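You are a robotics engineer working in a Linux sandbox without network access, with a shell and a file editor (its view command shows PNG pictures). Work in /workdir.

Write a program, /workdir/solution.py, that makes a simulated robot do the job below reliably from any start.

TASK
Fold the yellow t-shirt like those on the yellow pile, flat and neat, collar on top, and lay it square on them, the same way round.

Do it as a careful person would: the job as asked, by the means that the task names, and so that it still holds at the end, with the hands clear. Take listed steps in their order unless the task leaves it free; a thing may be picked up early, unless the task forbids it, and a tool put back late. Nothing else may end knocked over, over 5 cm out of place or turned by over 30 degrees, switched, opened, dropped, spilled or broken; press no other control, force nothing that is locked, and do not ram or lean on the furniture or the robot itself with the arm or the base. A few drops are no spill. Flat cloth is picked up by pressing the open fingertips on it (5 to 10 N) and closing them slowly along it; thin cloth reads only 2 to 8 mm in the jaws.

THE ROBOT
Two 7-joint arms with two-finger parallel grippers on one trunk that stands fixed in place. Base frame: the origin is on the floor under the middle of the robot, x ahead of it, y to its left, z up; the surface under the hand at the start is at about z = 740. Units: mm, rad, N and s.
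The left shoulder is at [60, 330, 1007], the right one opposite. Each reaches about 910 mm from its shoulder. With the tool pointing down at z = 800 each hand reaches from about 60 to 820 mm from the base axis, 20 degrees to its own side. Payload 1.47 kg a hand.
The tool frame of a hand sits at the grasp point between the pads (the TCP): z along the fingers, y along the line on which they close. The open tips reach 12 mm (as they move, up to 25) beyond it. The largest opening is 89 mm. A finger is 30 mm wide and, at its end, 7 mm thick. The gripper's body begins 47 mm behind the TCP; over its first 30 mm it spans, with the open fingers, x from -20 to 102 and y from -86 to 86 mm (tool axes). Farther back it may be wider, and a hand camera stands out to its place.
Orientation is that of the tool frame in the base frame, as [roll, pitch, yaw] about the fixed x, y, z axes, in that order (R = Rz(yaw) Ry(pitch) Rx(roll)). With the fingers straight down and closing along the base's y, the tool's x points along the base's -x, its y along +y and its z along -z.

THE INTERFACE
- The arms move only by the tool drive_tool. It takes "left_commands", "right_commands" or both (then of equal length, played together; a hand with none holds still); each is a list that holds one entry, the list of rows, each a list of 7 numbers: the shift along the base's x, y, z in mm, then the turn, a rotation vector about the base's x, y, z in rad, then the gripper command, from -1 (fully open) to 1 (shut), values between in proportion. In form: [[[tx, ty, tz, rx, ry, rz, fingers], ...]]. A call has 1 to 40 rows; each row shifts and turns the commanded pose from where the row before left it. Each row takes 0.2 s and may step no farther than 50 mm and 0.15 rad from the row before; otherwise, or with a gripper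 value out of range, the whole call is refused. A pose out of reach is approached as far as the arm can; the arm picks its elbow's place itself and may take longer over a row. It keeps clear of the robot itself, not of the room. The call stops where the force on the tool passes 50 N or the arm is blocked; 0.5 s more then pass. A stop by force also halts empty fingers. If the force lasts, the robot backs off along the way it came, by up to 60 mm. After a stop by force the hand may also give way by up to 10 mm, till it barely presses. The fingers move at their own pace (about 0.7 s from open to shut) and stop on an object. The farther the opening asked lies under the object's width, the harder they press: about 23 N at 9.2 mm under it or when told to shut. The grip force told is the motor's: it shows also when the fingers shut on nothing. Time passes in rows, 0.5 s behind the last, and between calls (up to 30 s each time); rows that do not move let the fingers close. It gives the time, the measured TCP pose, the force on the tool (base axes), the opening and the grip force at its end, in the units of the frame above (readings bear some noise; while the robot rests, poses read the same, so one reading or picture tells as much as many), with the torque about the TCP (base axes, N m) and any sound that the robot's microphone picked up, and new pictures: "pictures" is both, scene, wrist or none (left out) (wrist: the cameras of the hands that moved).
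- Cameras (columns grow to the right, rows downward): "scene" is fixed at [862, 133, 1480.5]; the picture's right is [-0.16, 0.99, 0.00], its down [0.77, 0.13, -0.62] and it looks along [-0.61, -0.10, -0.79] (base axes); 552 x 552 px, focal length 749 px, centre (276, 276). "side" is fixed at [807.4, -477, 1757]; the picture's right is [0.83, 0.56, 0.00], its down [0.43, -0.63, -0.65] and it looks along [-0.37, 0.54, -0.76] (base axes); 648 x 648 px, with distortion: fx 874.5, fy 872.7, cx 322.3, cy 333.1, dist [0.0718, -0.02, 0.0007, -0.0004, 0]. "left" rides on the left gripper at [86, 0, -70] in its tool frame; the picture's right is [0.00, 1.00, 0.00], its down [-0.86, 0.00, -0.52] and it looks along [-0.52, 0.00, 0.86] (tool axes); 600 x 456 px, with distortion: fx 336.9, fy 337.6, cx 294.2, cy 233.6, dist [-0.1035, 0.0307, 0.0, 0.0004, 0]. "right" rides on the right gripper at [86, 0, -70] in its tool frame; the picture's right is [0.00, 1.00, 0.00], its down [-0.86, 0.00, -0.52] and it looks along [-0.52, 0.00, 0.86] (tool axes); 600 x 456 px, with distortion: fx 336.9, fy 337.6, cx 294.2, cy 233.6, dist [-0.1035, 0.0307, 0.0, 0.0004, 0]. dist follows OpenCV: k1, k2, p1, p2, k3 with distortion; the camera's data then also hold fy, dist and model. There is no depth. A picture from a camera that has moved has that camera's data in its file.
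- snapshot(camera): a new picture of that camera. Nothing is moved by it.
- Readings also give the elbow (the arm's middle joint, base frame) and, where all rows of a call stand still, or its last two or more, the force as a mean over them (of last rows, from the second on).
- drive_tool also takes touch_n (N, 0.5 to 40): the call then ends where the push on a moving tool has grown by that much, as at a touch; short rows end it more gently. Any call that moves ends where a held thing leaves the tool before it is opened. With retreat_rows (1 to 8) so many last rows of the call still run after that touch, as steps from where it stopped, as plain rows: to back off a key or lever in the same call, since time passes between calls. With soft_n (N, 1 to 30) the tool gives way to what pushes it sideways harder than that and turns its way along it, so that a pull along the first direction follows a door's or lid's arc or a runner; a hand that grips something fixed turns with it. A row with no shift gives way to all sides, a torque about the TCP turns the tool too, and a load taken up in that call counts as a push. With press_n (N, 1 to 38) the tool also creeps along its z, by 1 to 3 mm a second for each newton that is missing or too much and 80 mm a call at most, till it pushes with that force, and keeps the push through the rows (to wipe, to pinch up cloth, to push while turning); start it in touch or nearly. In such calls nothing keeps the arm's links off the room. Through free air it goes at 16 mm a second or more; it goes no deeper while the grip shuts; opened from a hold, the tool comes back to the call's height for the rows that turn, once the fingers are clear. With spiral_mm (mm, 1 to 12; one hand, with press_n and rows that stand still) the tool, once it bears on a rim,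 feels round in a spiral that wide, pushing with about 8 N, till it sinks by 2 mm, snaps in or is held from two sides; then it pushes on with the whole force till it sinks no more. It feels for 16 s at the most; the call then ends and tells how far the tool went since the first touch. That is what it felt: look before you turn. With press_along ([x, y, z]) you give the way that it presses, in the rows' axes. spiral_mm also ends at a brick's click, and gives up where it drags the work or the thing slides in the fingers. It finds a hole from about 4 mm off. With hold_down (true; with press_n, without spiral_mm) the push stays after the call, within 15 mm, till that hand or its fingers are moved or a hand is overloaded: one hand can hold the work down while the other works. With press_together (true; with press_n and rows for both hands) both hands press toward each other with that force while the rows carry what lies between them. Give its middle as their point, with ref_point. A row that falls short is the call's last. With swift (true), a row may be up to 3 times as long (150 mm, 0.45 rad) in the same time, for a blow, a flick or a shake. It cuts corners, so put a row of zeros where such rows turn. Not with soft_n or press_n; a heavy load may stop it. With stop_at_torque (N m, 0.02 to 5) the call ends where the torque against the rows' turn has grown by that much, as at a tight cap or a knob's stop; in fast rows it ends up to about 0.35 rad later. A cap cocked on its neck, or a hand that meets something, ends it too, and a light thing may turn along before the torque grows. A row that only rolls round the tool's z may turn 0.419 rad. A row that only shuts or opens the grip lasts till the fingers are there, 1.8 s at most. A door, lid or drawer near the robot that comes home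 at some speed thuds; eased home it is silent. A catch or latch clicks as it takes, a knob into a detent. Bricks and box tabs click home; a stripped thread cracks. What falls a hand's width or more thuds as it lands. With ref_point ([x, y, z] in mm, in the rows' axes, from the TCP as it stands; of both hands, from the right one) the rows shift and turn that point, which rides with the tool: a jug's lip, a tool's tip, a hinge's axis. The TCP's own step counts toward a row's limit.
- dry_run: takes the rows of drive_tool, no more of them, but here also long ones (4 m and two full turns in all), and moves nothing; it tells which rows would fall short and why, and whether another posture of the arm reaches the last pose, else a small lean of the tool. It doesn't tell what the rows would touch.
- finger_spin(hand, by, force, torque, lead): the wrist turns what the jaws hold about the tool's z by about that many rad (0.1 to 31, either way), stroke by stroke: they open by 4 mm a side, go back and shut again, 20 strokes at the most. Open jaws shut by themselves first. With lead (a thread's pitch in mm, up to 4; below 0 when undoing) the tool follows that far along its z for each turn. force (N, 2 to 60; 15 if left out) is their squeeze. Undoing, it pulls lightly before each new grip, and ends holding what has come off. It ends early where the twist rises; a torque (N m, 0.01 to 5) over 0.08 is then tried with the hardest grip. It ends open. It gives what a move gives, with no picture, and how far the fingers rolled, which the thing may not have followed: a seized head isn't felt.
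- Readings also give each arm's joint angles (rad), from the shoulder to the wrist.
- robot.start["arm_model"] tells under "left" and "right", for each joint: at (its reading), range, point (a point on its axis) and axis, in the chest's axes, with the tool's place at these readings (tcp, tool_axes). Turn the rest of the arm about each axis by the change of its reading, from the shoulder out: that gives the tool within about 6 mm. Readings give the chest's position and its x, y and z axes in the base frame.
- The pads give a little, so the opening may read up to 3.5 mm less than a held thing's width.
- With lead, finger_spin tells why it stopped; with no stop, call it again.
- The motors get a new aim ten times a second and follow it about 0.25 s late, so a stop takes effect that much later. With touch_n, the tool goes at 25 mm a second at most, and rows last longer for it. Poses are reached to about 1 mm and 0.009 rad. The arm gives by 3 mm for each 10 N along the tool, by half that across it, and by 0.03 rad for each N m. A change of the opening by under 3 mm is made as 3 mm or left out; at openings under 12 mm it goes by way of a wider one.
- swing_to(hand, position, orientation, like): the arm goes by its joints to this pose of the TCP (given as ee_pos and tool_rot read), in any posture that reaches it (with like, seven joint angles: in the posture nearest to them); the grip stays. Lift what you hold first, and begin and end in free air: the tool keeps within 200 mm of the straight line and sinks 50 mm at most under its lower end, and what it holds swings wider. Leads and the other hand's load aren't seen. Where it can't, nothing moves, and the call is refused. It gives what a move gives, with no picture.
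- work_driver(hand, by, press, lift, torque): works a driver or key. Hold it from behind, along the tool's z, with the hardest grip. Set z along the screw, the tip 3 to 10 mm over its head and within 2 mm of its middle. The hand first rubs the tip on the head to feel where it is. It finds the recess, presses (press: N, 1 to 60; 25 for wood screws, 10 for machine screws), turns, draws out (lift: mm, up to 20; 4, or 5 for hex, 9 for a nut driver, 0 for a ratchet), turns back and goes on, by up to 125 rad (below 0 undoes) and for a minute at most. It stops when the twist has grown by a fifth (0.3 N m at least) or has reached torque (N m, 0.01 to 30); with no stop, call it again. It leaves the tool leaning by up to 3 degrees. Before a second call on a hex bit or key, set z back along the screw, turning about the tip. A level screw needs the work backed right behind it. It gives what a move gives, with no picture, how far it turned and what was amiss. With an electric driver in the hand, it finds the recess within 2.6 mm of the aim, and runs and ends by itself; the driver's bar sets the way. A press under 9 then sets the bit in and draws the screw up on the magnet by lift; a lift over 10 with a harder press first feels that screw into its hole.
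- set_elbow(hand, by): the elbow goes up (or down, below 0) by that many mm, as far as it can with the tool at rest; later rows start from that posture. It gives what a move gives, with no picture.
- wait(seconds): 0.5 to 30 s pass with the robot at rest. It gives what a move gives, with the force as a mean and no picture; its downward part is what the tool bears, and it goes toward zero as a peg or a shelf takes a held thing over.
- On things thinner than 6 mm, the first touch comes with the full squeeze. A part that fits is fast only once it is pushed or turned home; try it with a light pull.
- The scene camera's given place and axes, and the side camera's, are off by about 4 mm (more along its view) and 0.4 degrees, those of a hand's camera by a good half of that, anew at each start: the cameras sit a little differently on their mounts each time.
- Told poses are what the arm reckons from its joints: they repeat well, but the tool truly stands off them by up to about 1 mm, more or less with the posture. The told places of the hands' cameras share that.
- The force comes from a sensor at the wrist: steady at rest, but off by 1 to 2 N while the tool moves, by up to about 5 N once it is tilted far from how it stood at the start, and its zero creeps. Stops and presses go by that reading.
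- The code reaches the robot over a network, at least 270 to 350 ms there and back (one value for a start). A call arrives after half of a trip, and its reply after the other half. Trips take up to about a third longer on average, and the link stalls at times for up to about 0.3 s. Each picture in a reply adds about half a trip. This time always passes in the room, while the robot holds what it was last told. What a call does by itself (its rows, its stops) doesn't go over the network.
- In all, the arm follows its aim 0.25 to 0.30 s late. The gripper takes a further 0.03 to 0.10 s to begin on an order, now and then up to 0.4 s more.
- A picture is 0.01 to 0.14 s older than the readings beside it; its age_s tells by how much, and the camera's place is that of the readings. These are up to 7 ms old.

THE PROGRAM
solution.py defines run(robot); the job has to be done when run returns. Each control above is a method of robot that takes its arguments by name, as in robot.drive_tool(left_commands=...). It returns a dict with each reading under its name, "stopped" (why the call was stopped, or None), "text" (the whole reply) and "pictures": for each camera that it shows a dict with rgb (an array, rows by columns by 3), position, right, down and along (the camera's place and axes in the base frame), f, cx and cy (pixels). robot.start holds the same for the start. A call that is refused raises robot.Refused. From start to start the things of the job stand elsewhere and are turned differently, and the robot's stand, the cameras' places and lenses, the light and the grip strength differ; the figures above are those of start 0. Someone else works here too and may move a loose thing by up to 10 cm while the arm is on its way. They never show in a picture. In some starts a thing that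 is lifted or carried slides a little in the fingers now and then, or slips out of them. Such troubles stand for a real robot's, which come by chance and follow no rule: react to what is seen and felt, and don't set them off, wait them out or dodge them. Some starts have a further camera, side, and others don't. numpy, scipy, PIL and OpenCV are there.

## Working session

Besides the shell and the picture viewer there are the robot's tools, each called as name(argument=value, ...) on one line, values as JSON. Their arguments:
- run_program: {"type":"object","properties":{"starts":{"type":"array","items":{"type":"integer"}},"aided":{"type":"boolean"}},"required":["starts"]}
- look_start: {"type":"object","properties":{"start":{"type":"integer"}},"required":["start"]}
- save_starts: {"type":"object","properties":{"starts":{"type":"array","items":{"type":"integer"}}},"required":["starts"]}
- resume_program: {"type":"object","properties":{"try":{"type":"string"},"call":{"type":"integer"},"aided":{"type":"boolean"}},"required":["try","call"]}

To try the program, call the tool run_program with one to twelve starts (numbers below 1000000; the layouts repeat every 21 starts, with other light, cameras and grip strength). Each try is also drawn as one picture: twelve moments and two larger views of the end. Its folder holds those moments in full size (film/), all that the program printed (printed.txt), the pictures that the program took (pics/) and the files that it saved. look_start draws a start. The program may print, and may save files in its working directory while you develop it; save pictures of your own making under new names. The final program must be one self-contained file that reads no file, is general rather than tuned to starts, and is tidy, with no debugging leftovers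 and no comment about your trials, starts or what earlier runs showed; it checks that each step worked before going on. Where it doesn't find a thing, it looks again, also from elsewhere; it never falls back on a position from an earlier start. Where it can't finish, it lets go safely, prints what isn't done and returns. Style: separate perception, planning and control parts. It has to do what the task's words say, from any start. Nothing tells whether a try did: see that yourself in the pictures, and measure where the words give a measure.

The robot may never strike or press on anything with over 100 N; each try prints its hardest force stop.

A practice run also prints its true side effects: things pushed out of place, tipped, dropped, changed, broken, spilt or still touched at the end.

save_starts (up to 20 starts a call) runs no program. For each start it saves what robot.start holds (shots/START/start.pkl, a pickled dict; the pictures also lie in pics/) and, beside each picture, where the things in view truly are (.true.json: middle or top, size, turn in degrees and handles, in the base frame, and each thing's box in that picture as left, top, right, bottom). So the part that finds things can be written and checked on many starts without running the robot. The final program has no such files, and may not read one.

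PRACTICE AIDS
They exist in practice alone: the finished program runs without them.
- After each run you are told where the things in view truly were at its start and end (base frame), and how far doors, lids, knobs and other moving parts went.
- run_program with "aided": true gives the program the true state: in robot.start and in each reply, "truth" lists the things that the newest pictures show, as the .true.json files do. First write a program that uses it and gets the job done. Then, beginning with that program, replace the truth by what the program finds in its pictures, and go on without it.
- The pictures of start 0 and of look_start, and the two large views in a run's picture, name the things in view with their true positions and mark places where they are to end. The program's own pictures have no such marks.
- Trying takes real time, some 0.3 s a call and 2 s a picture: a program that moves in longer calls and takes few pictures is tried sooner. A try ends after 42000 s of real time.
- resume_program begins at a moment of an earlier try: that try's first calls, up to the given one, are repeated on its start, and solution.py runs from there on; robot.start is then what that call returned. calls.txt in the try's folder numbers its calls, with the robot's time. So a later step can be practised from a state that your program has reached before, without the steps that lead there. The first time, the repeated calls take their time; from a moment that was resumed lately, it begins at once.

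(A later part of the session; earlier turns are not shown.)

View /workdir/view/a.png

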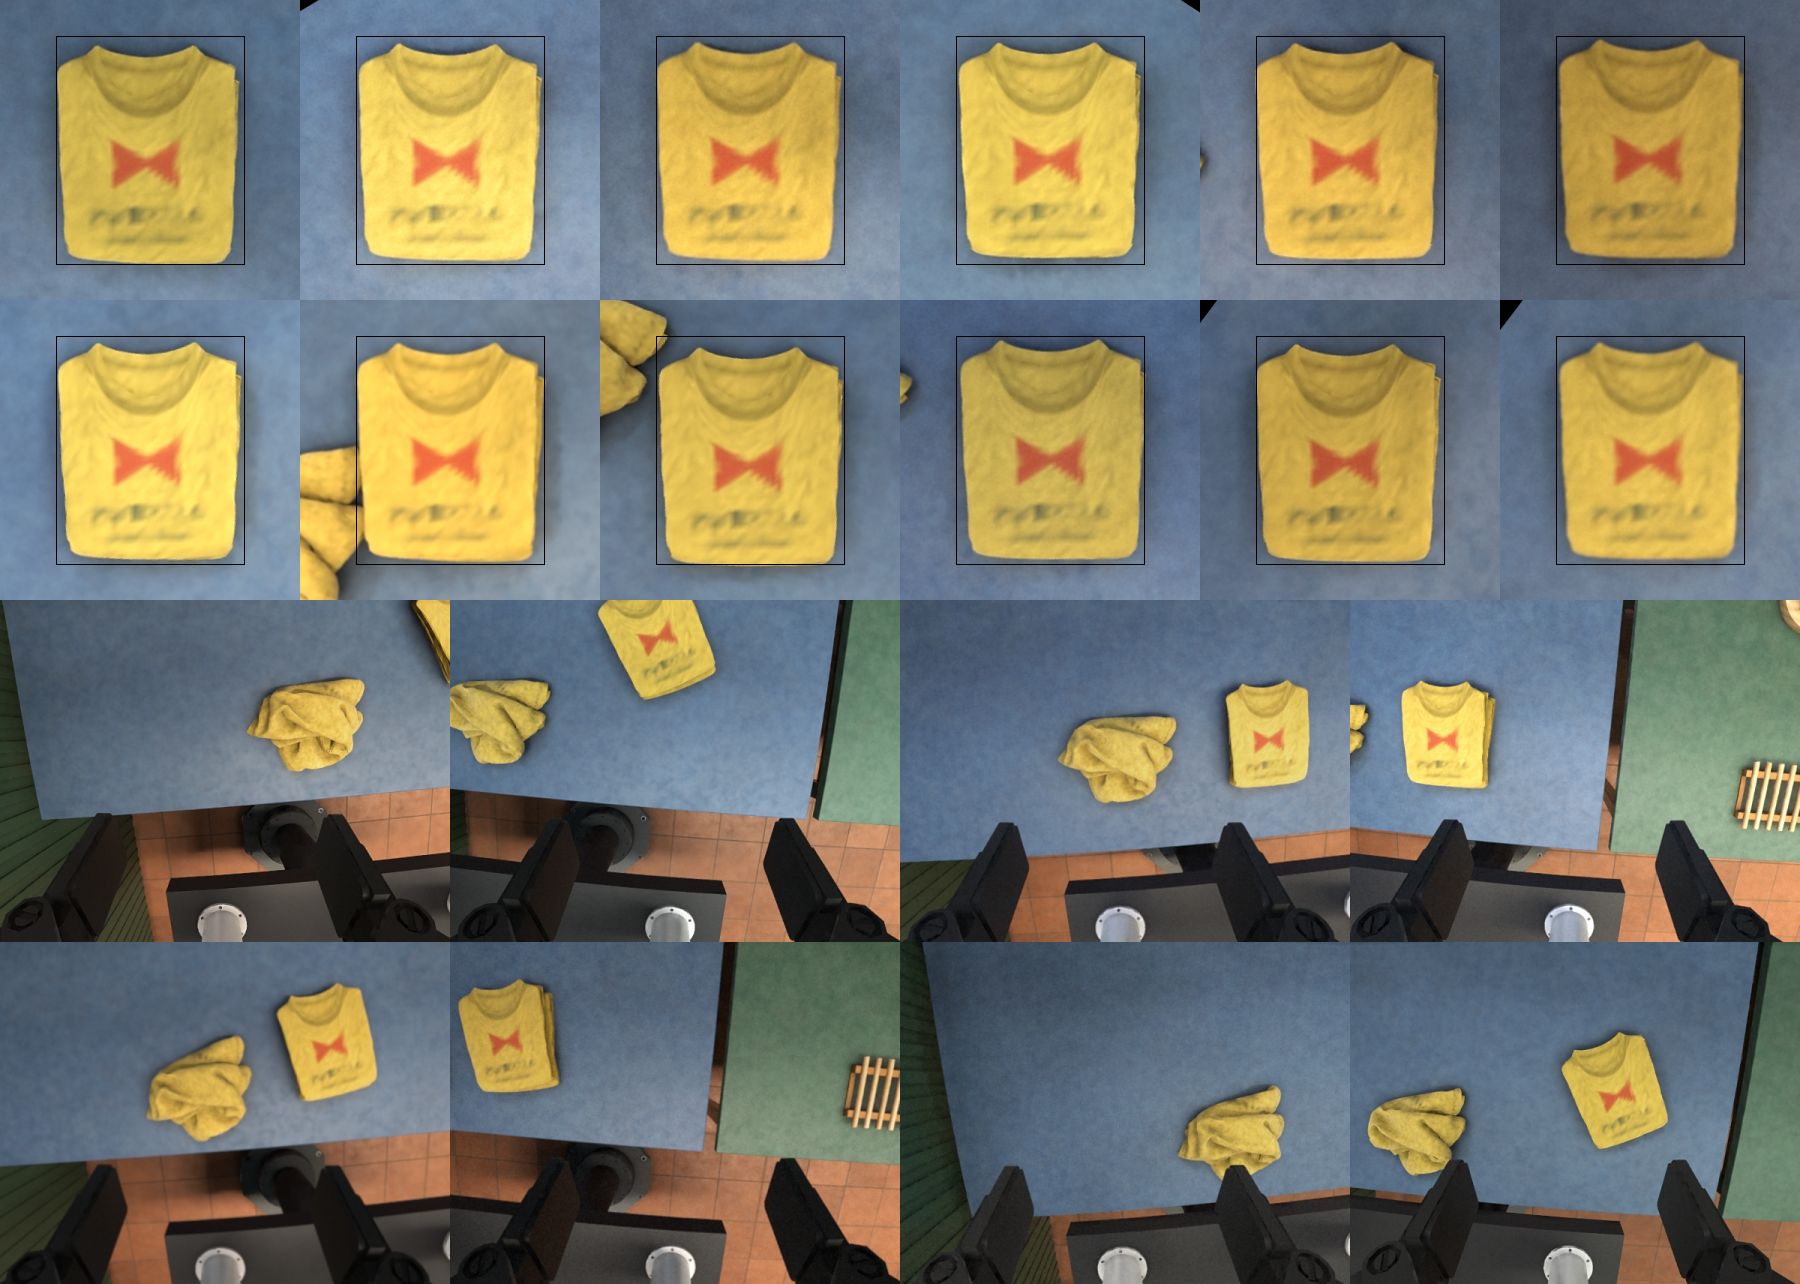

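```bash
cd /workdir && ls . dev src runs view | head -120 && cat dev/lib.py
```

```text
.:
dev
pics
runs
shots
solution.py
src
start0
view

dev:
e1.py
e2.py
e3.py
e4.py
e5.py
e6.py
lay.py
lib.py
mont.py
ov.py

runs:
002_start1
003_start0
004_start0
004_start11
004_start8
004_start9
005_start0
005_start1
005_start13
005_start16
005_start17
005_start18
005_start5
005_start7
006_start5
007_start1
008_start1
009_start0
009_start10
009_start12
009_start13
009_start15
009_start17
009_start18
009_start19
009_start2
009_start3
009_start4
009_start6

src:

view:
a.png
all_left.png
all_right.png
all_scene.png
all_side.png
b.png
import time, pickle
import numpy as np, cv2
from scipy.spatial.transform import Rotation as Rot
np.set_printoptions(precision=2, suppress=True, linewidth=200)
TZ=740.
def print(*a,**k):
    with open('log.txt','a') as f: f.write(' '.join(map(str,a))+'\n')
def tool(az, tilt=0., roll=0.):
    """fingers lean by tilt toward azimuth az; camera on the upper (outer) side; roll about tool z"""
    R0=np.array([[1,0,0],[0,-1,0],[0,0,-1.]])
    return (Rot.from_euler('z',az)*Rot.from_euler('y',-tilt)).as_matrix()@R0@Rot.from_euler('z',roll).as_matrix()
def project(pic,P):
    d=np.asarray(P,float)-pic['position']
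    z=d@pic['along'];x=d@pic['right']/z;y=d@pic['down']/z
    if 'dist' in pic:
        k1,k2,p1,p2,k3=pic['dist'];r2=x*x+y*y;g=1+k1*r2+k2*r2*r2+k3*r2**3
        x,y=x*g+2*p1*x*y+p2*(r2+2*x*x),y*g+p1*(r2+2*y*y)+2*p2*x*y
    u=pic['f']*x+pic['cx'];v=pic.get('fy',pic['f'])*y+pic['cy']
    return np.stack([np.where(z>1,u,-1e4),np.where(z>1,v,-1e4)],-1)
def rays(pic,uv):
    K=np.array([[pic['f'],0,pic['cx']],[0,pic.get('fy',pic['f']),pic['cy']],[0,0,1]])
    n=cv2.undistortPoints(np.asarray(uv,float).reshape(-1,1,2),K,np.asarray(pic.get('dist',np.zeros(5)),float))[:,0]
    return n[:,:1]*pic['right']+n[:,1:]*pic['down']+pic['along']
def onplane(pic,uv,z=TZ):
    r=rays(pic,uv);return pic['position']+r*((z-pic['position'][2])/r[:,2:])
def ortho(pic,z=TZ,x0=150,x1=1100,y0=-750,y1=800,s=1.5):
    X,Y=np.meshgrid(np.arange(x1,x0,-s),np.arange(y1,y0,-s),indexing='ij')
    uv=project(pic,np.stack([X,Y,np.full_like(X,z)],-1)).astype(np.float32)
    return cv2.remap(pic['rgb'],uv[...,0],uv[...,1],cv2.INTER_LINEAR)
def gcmd(w): return float(np.clip(1-2*w/89.,-1,1))
class Rig:
    def __init__(s,robot):
        s.r=robot;s.last=robot.start;s.t0=time.time();s.n=0
        s.g={h:(1. if s.last[h+'_finger_force']>5 else gcmd(s.last[h+'_gripper_width'])) for h in('left','right')}
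    def pos(s,h): return np.array(s.last[h+'_ee_pos'],float)
    def rot(s,h): return Rot.from_euler('xyz',s.last[h+'_tool_rot']).as_matrix()
    def log(s,tag):
        l=s.last
        print(f"[{tag}] t={l['t']:.1f} real={time.time()-s.t0:.0f} stop={l['stopped']}",*[f"{h[0]}:{s.pos(h)} F{l[h+'_force']} w{l[h+'_gripper_width']}" for h in('left','right')],flush=True)
    def rows(s,h,way,n):
        p,R=s.pos(h),s.rot(h);out=[]
        for (q,Q,g),k in zip(way,n):
            q=p if q is None else np.array(q,float);Q=R if Q is None else Q
            g0=s.g[h];g=g0 if g is None else g
            rv=Rot.from_matrix(Q@R.T).as_rotvec()
            out+=[[*((q-p)/k),*(rv/k),g0+(g-g0)*(i+1)/k] for i in range(k)]
            p,R=q,Q;s.g[h]=g
        return [[float(v) for v in r] for r in out]
    def move(s,step=45.,turn=.14,minrows=1,tag='move',**kw):
        ways={h:kw.pop(h) for h in('left','right') if h in kw}
        ways={h:([w] if isinstance(w,tuple) else w) for h,w in ways.items()}
        ways={h:[tuple(x)+(None,)*(3-len(x)) for x in w] for h,w in ways.items()}
        m=len(next(iter(ways.values())));n=list(np.broadcast_to(minrows,m))
        for h,w in ways.items():
            p,R=s.pos(h),s.rot(h)
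            for i,(q,Q,g) in enumerate(w):
                q=p if q is None else np.array(q,float);Q=R if Q is None else Q
                n[i]=int(max(n[i],np.ceil(np.linalg.norm(q-p)/step),np.ceil(Rot.from_matrix(Q@R.T).magnitude()/turn)));p,R=q,Q
        rows={h:s.rows(h,w,n) for h,w in ways.items()}
        for i in range(0,sum(n),40):
            s.last=s.r.drive_tool(**{h+'_commands':[r[i:i+40]] for h,r in rows.items()},**kw)
            if s.last['stopped']: break
        s.log(tag);return s.last
    def swing(s,h,p,R,like=None):
        kw={} if like is None else {'like':list(map(float,like))}
        s.last=s.r.swing_to(hand=h,position=[float(v) for v in p],orientation=Rot.from_matrix(R).as_euler('xyz').tolist(),**kw);s.log('swing');print('  q',s.last[h+'_joint angles'])
    def snap(s,cam,name=None):
        r=s.r.snapshot(camera=cam);p=r['pictures'][cam]
        s.n+=1
        pickle.dump((p,r.get('truth'),{k:v for k,v in s.last.items() if k not in('pictures','truth')}),open(f'p{s.n:02d}_{name or cam}.pkl','wb'))
        t=r.get('truth')
        if t:
            t=t['things'] if isinstance(t,dict) else t
            for x in t:
                if 'school' in x['name']: print('  truth',{k:v for k,v in x.items() if k in('own_corners','neck','lies_open','top_z')})
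        return p
    def wait(s,t): s.last=s.r.wait(seconds=t);s.log('wait')
def ext(w): return 12+np.sqrt(55**2-(w/2-9)**2)-42
def tipdrop(R,w): return -R[2,2]*ext(w)+abs(R[2,0])*13+abs(R[2,1])*(w/2+7)
def shirt(truth):
    t=truth['things'] if isinstance(truth,dict) else truth
    return [x for x in t if 'school' in x['name']][0]
def attip(p,R,w,z):
    """TCP place so that the lowest part of the fingertips is at xy p, height z"""
    off=R[:,2]*ext(w)-np.sign(R[2,0])*R[:,0]*min(13,60*abs(R[2,0]))
    return np.array([p[0]-off[0],p[1]-off[1],z+tipdrop(R,w)])
def pinch(g,w=45,z=TZ+1,above=50,**hands):
    g.move(**{h:[(attip(p,R,w,z+above),R,gcmd(w)),(attip(p,R,w,z+8),),(attip(p,R,w,z),)] for h,(p,R) in hands.items()},minrows=[1,1,2],tag='down')
    ws=[w*.75,w*.5,w*.28,0]
    g.move(**{h:[(attip(p,R,max(v,6),z),R,gcmd(v)) for v in ws] for h,(p,R) in hands.items()},tag='close')
SH={'left':np.array([60,330.]),'right':np.array([60,-330.])}
def lookpose(h,c,H=560,az=None):
    d=np.array(c[:2])-SH[h];r=np.linalg.norm(d);a=np.arctan2(d[1],d[0]);rc=np.clip(r,430,640)
    cam=np.array([*(SH[h]+d/r*rc),TZ+H]);R=tool(a,.38+np.arctan2(r-rc,H))
    return cam-R@[86,0,-70],R
def look(g,h,c,name=None,H=520):
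    p,R=lookpose(h,c,H);g.move(**{h:(p,R,-1.)},tag='look');return g.snap(h,name)
def arc(p,q,hgt,z1,n):
    t=np.linspace(0,1,n+1)[1:];s=(1-np.cos(np.pi*t))/2*.6+t*.4
    return [(p+(q-p)*a,TZ+hgt*np.sin(np.pi*b)**.8+z1*b) for a,b in zip(s,np.minimum(t,.9999))]
def fold(g,h,p,q,R,R2=None,w=34,hgt=None,z1=12,z=TZ,wo=30):
    p=np.array(p,float);q=np.array(q,float);d=np.linalg.norm(q-p);R2=R if R2 is None else R2
    g.move(**{h:[(attip(p,R,w,z+60),R,gcmd(w)),(attip(p,R,w,z+8),),(attip(p,R,w,z),)]},minrows=[1,1,2],tag='down')
    g.move(**{h:[(attip(p,R,20,z),R,1.)]},tag='close')
    n=max(5,int(d/20));A=arc(p,q,hgt or d*.36,z1,n);rv=Rot.from_matrix(R2@R.T).as_rotvec()
    Rs=[Rot.from_rotvec(rv*(i+1)/n).as_matrix()@R for i in range(n)]
    g.move(**{h:[(attip(a,Q,4,b),Q) for (a,b),Q in zip(A,Rs)]},tag='arc')
    u=(q-p)/d
    g.move(**{h:[(attip(q+u*3,R2,4,TZ+z1+3),R2,gcmd(wo)),(attip(q+u*8,R2,4,TZ+z1+8),),(attip(q+u*20,R2,4,TZ+z1+40),),(attip(q+u*20,R2,4,TZ+z1+90),)]},minrows=[1,2,1,1],tag='open')
```

```bash
cd /workdir && cat dev/e6.py; cat dev/ov.py; cat dev/mont.py; ls runs/009_start0; cat runs/009_start0/log.txt | head -40
```

```text
def run(robot):
    g=Rig(robot)
    t={h:lookpose(h,[540,s*290],560) for h,s in(('left',1),('right',-1))}
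    for h in ('left','right'):
        p,R=t[h]
        g.swing(h,p,R,like=[0,-.3,0,1.3,0,1.2,0])
    r=robot.snapshot(camera='left');print(r.keys(),r['text'])
    g.snap('left');g.snap('right')
    th=robot.start['truth']
    pile=[x for x in th if x['centre'][2]>765 and 'folded' in x['name']][0]['centre']
    g.move(left=([330,330,1100],tool(0,.15)))
    look(g,'right',pile,'pile',H=430)
    g.move(right=([330,-330,1100],tool(0,.15)))
    look(g,'left',shirt(th)['centre'],'heap')
import sys;sys.path.insert(0,'dev')
from lib import *
from builtins import print
from mont import mont
ims=[];lab=[]
for f in sys.argv[2:]:
    p,t,l=pickle.load(open(f,'rb'))
    s=shirt(t);c=s['centre']
    o=ortho(p,TZ+4,c[0]-300,c[0]+300,c[1]-300,c[1]+300,1.)[...,::-1].copy()
    for k,q in enumerate(s['own_corners']+[s['neck']]):
        u=(int(c[1]+300-q[1]),int(c[0]+300-q[0]));cv2.circle(o,u,3,(0,0,255),-1);cv2.putText(o,'0123n'[k],u,0,.6,(0,0,0),2)
    ims.append(o);lab.append(f[5:-4])
cv2.imwrite('view/a.png',mont(ims,int(sys.argv[1]),labels=lab))
import pickle,numpy as np,cv2,sys
def mont(ims,cols,w=None,labels=None):
    if w is None: w=max(i.shape[1] for i in ims)
    ims=[cv2.resize(i,(w,int(i.shape[0]*w/i.shape[1])),interpolation=cv2.INTER_AREA) for i in ims]
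    h=max(i.shape[0] for i in ims)
    rows=(len(ims)+cols-1)//cols
    out=np.zeros((rows*h,cols*w,3),np.uint8)
    for k,i in enumerate(ims):
        i=i.copy()
        if labels: 
            cv2.putText(i,str(labels[k]),(4,16),0,0.5,(0,0,0),3);cv2.putText(i,str(labels[k]),(4,16),0,0.5,(255,255,255),1)
        out[k//cols*h:k//cols*h+i.shape[0],k%cols*w:k%cols*w+w]=i
    return out
if __name__=='__main__':
    out=sys.argv[1];cols=int(sys.argv[2]);w=int(sys.argv[3]);fs=sys.argv[4:]
    cv2.imwrite(out,mont([cv2.imread(f) for f in fs],cols,w,[f.split('/')[-1][:-4] for f in fs]))
calls.txt
film
film.png
log.txt
p01_left.pkl
p02_right.pkl
p03_pile.pkl
p04_heap.pkl
pics
printed.txt
solution.py
[swing] t=3.8 real=2 stop=None l:[ 486.4  294.2 1203.2] F[0.1, -0.3, 0.0] w88.7 r:[ 442.7 -135.6  997.7] F[0.0, -0.2, 0.0] w88.7
  q [-0.548, -0.466, 0.442, 1.88, 0.272, 1.319, -0.216]
[swing] t=7.5 real=4 stop=None l:[ 486.2  294.4 1203.2] F[0.1, -0.2, -0.2] w88.7 r:[ 486.4 -294.2 1202.7] F[0.5, 0.4, 0.4] w88.7
  q [-0.546, -0.473, 0.438, 1.888, 0.279, 1.311, -0.22]
dict_keys(['stopped', 'text', 'taken', 'truth', 'pictures']) taken
  truth {'top_z': 813.0, 'own_corners': [[565.0, 84.0, 741.0], [543.0, 147.0, 741.0], [528.0, 186.0, 745.0], [600.0, 9.0, 741.0]], 'lies_open': 0.24, 'neck': [570.0, 207.0, 741.0]}
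  truth {'top_z': 813.0, 'own_corners': [[565.0, 84.0, 741.0], [543.0, 147.0, 741.0], [528.0, 186.0, 745.0], [600.0, 9.0, 741.0]], 'lies_open': 0.24, 'neck': [570.0, 207.0, 741.0]}
[move] t=10.7 real=7 stop=None l:[ 330.   330.  1100.3] F[0.1, -0.3, 0.6] w88.7 r:[ 486.4 -294.2 1202.7] F[0.4, 0.3, 0.6] w88.7
[look] t=12.6 real=8 stop=None l:[ 330.2  330.4 1099.9] F[0.1, 0.2, 0.2] w88.7 r:[ 651.5 -254.9 1067.9] F[0.8, 0.4, -0.6] w88.7
  truth {'top_z': 813.0, 'own_corners': [[565.0, 84.0, 741.0], [543.0, 147.0, 741.0], [528.0, 186.0, 745.0], [600.0, 9.0, 741.0]], 'lies_open': 0.24, 'neck': [570.0, 207.0, 741.0]}
[move] t=15.5 real=10 stop=None l:[ 330.1  330.3 1100. ] F[-0.4, 0.0, 0.1] w88.7 r:[ 329.5 -330.6 1100.3] F[0.3, 0.1, -0.1] w88.7
[look] t=18.0 real=11 stop=None l:[ 500.2  116.4 1163.8] F[0.2, 0.0, 0.1] w88.7 r:[ 329.7 -330.8 1100.5] F[0.3, 0.1, -0.1] w88.7
  truth {'top_z': 813.0, 'own_corners': [[565.0, 84.0, 741.0], [543.0, 147.0, 741.0], [528.0, 186.0, 745.0], [600.0, 9.0, 741.0]], 'lies_open': 0.24, 'neck': [570.0, 207.0, 741.0]}
```

View /workdir/runs/009_start0/film.png

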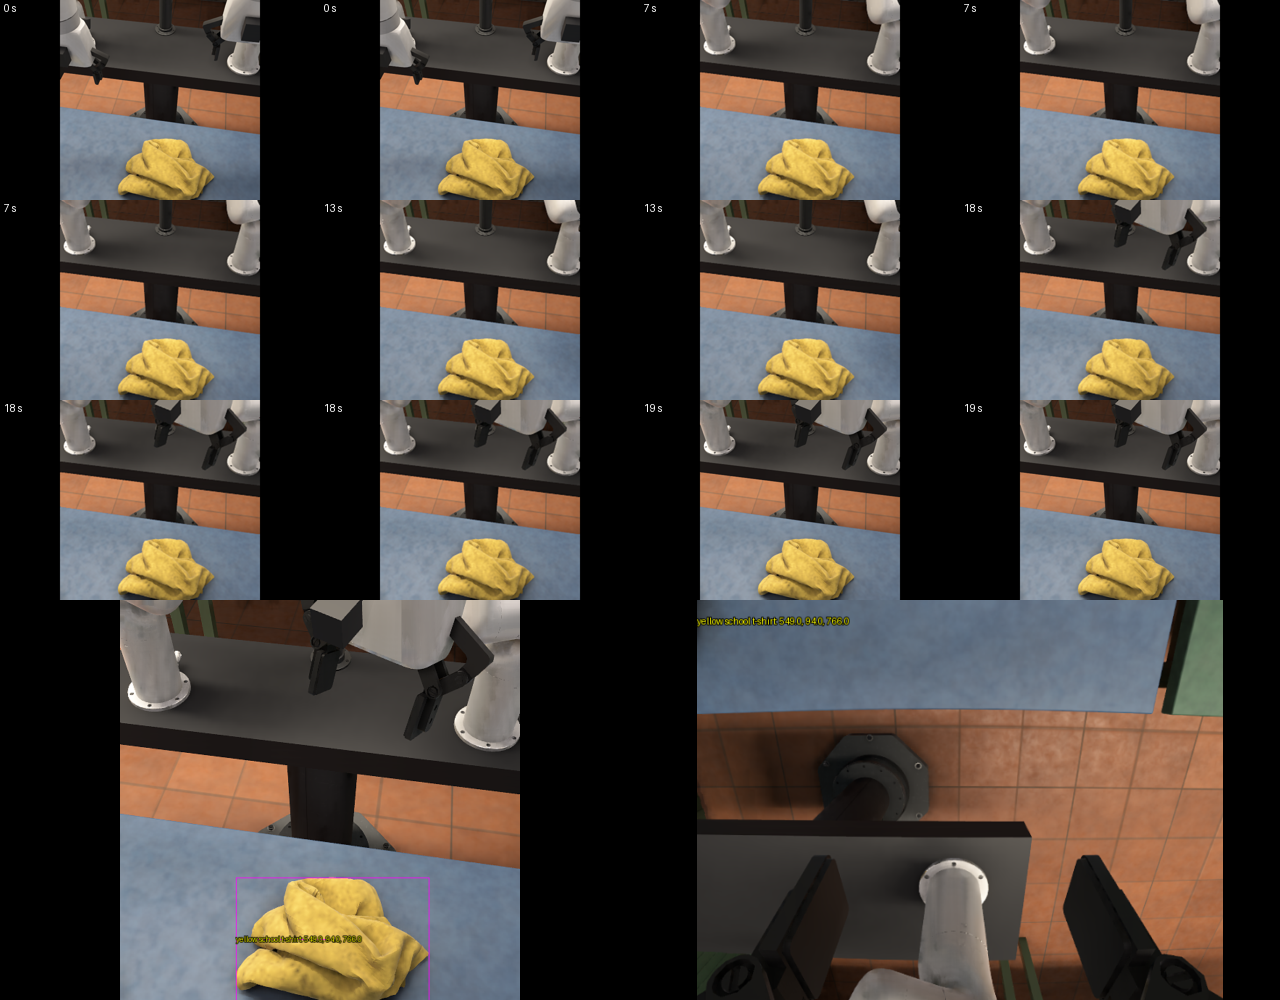

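```bash
cd /workdir && python dev/mont.py view/b.png 3 600 runs/009_start0/pics/*right*.png runs/009_start0/pics/*left*.png; ls runs/009_start0/pics runs/007_start1 runs/008_start1 runs/006_start5 runs/005_start1; cat dev/e3.py; cat dev/e4.py; cat dev/e5.py
```

```text
runs/005_start1:
calls.txt
film
film.png
p01_side.pkl
p02_scene.pkl
p03_right.pkl
pics
printed.txt
solution.py

runs/006_start5:
calls.txt
film
film.png
log.txt
p01_side.pkl
p02_scene.pkl
p03_left.pkl
p04_left.pkl
pics
printed.txt
solution.py

runs/007_start1:
calls.txt
film
film.png
log.txt
p01_side.pkl
p02_scene.pkl
p03_left.pkl
p04_left.pkl
pics
printed.txt
solution.py

runs/008_start1:
calls.txt
film
film.png
log.txt
p01_left.pkl
p02_left.pkl
p03_left.pkl
pics
printed.txt
solution.py

runs/009_start0/pics:
000_left.json
000_left.png
000_right.json
000_right.png
000_scene.json
000_scene.png
000_side.json
000_side.png
004_left.json
004_left.png
005_left.json
005_left.png
006_right.json
006_right.png
010_right.json
010_right.png
014_left.json
014_left.png
def run(robot):
    g=Rig(robot)
    s=shirt(robot.start['truth']);c=np.array(s['centre'])
    mode={(549,94):1,(393,39):2,(529,17):3,(425,92):4,(412,-12):5,(391,120):6,(389,-152):7,(619,-165):8}[(int(c[0]),int(c[1]))]
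    oc=np.array(s['own_corners']);nk=np.array(s['neck']);cs=np.array(s['corners'])
    def inw(t,k=15): 
        d=(c-t)[:2];return t[:2]+d/np.linalg.norm(d)*k
    tip=cs[np.linalg.norm(cs-oc[3],axis=1).argmin()]
    RL,RR=tool(-1.2,.5),tool(1.2,.5)
    y0=c[1]+60
    def look():
        g.move(left=([350,y0+350,1050],tool(-.6,.5),-1.),right=([540,y0-80,1200],tool(.5,.54),-1.))
        g.snap('right')
    if mode in(1,2,5,7,8):
        pl={1:inw(oc[2],3),7:inw(oc[2],3),2:inw(nk),5:inw(cs[np.argmin(cs[:,0])]),8:inw(cs[np.argmin(cs[:,0])])}[mode]
        D={1:400,7:380,2:190,5:340,8:380}[mode]
        g.swing('right',[*(inw(tip)-[0,60]),900],RR);g.swing('left',[*(pl+[0,60]),900],RL)
        pinch(g,left=(pl,RL),right=(inw(tip),RR),z=TZ+2)
        x0=c[0]+170
        g.move(left=[([*pl,900],),([x0,y0+D/2,1130],tool(-.9,1.))],right=[([*inw(tip),900],),([x0,y0-D/2,1130],tool(.9,1.))],tag='lift')
        g.snap('side');g.snap('scene')
        g.move(left=[([x0,y0+D/2,1020],),([x0-260,y0+D/2,785],tool(-1.4,.5)),(None,None,gcmd(50)),([x0-260,y0+D/2+50,900],)],right=[([x0,y0-D/2,1020],),([x0-260,y0-D/2,785],tool(1.4,.5)),(None,None,gcmd(50)),([x0-260,y0-D/2-50,900],)],minrows=[1,1,3,1],tag='lay')
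        look()
    else:
        g.swing('right',[400,-330,1050],tool(1.2,1.6))
        R=tool(-1.2,.3)
        g.swing('left',[*inw(tip),900],R)
        pinch(g,left=(inw(tip),R),z=TZ+2)
        g.move(left=[([*inw(tip),950],),([c[0]+30,y0,1330],tool(-.6,1.2))],tag='lift')
        p=g.snap('right')
        if mode==3:
            q=np.array(shirt(g.r.snapshot(camera='right')['truth'])['own_corners'][2])+[0,0,8]
            R=tool(1.3,1.4)
            g.move(right=[(q-R[:,2]*80,R,gcmd(50)),(q-R[:,2]*8,),(None,None,1.)],minrows=[1,1,5],tag='air');g.snap('side')
            x0=c[0]+170;D=400
            g.move(left=([x0,y0+D/2,1130],tool(-.9,1.)),right=([x0,y0-D/2,1130],tool(.9,1.)),tag='lift')
            g.snap('side');g.snap('scene')
            g.move(left=[([x0,y0+D/2,1020],),([x0-260,y0+D/2,785],tool(-1.4,.5)),(None,None,gcmd(50)),([x0-260,y0+D/2+50,900],)],right=[([x0,y0-D/2,1020],),([x0-260,y0-D/2,785],tool(1.4,.5)),(None,None,gcmd(50)),([x0-260,y0-D/2-50,900],)],minrows=[1,1,3,1],tag='lay')
        else:
            g.move(left=[([c[0]+30,y0-60,1200],),([c[0]+30,y0+400,785],tool(-1.,.3)),(None,None,gcmd(50)),([c[0]+30,y0+400,900],)],minrows=[1,1,3,1],tag='lay')
            y0+=150
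        look()
def run(robot):
    g=Rig(robot)
    c=g.pos('right')
    if abs(c[1]+2)<5:
        pl,pr=np.array([673-18,283-18.]),np.array([737-22,-29+15.]);D=285;y0=130;x0=370;L=400
    else:
        pl,pr=np.array([619-12,50+7.]),np.array([421+7,-142+12.]);D=262;y0=100;x0=320;L=370
    d=pl-pr;a=np.arctan2(d[1],d[0])
    RL,RR=tool(a-np.pi,.45),tool(a,.45)
    pinch(g,w=36,left=(pl,RL),right=(pr,RR),z=TZ+0,above=90)
    m=(pl+pr)/2
    RL2,RR2=tool(-np.pi/2+.3,.8),tool(np.pi/2-.3,.8)
    RL3,RR3=tool(-np.pi/2,.5),tool(np.pi/2,.5)
    g.move(left=[([*(pl-[30,0]),900],),([x0+20,y0+D/2,TZ+L+60],RL2)],right=[([*(pr-[30,0]),900],),([x0+20,y0-D/2,TZ+L+60],RR2)],tag='lift')
    g.snap('side');g.snap('scene');g.snap('left')
    g.move(left=[([x0+30,y0+D/2,TZ+L-30],),([x0+L,y0+D/2,775],RL3),(None,None,gcmd(40)),([x0+L+20,y0+D/2+20,880],)],right=[([x0+30,y0-D/2,TZ+L-30],),([x0+L,y0-D/2,775],RR3),(None,None,gcmd(40)),([x0+L+20,y0-D/2-20,880],)],tag='lay')
    g.move(right=([350,y0-450,1050],tool(.6,.5),-1.),left=([x0+L/2-100,y0+20,1200],tool(-.3,.54),-1.))
    g.snap('left')
def run(robot):
    g=Rig(robot);c=[532,110]
    R=tool(0,.15)
    fold(g,'left',[655,278],[655,128],R)
    look(g,'left',c)
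    fold(g,'left',[352,250],[352,156],R)
    look(g,'left',c)
    fold(g,'left',[520,-42],[520,76],R)
    look(g,'left',c)
```

View /workdir/view/b.png

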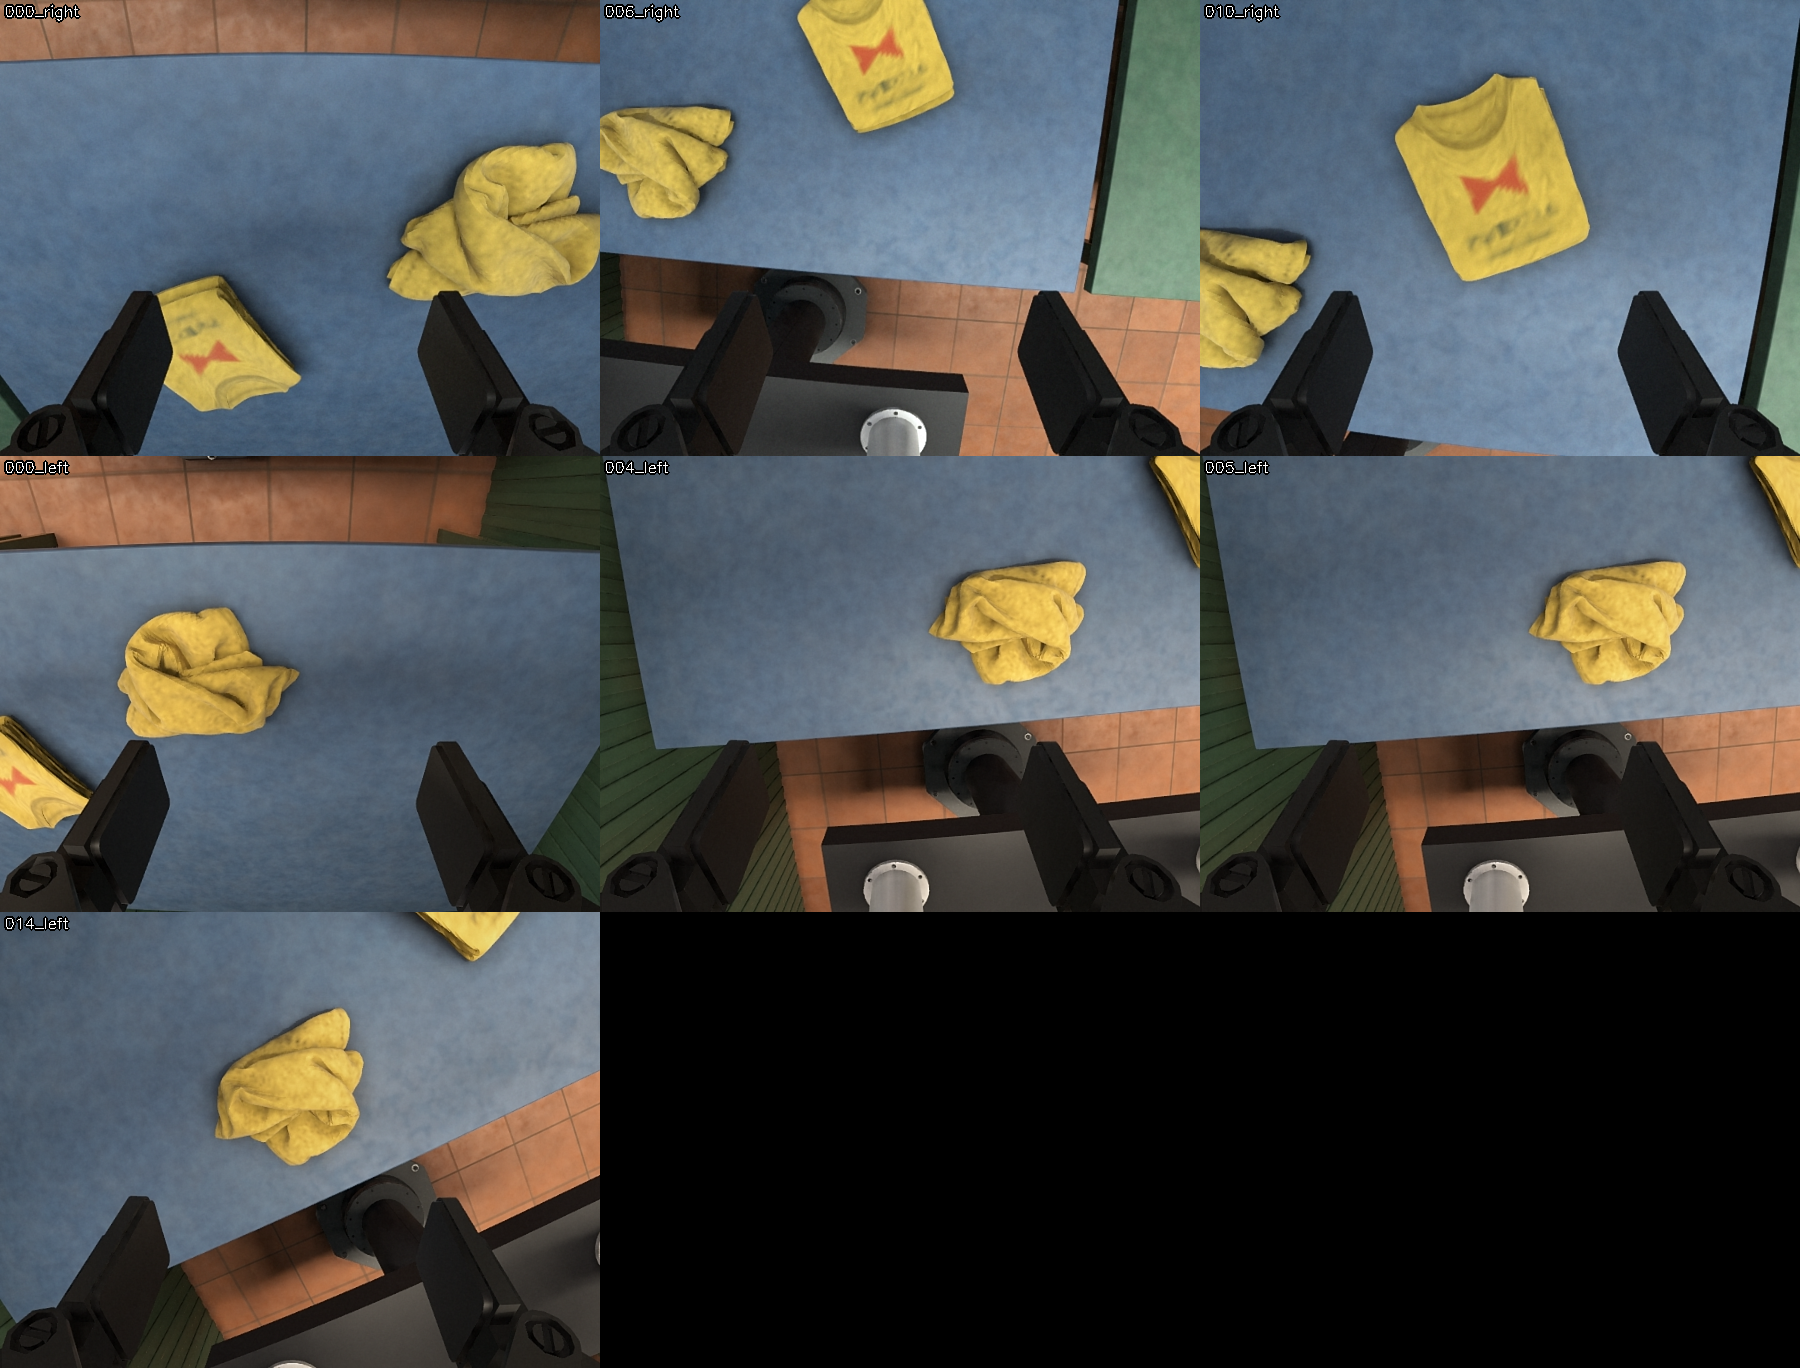

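```bash
cd /workdir && ls runs/005_start{0,1,5,7,13,16,17,18}/*.pkl | grep right; python dev/ov.py 4 runs/005_start1/p03_right.pkl runs/005_start5/p0*_right.pkl runs/005_start18/p03_right.pkl runs/007_start1/p04_left.pkl runs/006_start5/p04_left.pkl runs/008_start1/p01_left.pkl runs/008_start1/p03_left.pkl
```

```text
runs/005_start0/p03_right.pkl
runs/005_start1/p03_right.pkl
runs/005_start13/p03_right.pkl
runs/005_start16/p01_right.pkl
runs/005_start16/p02_right.pkl
runs/005_start17/p03_right.pkl
runs/005_start18/p03_right.pkl
runs/005_start5/p01_right.pkl
runs/005_start5/p05_right.pkl
runs/005_start7/p01_right.pkl
runs/005_start7/p02_right.pkl
```

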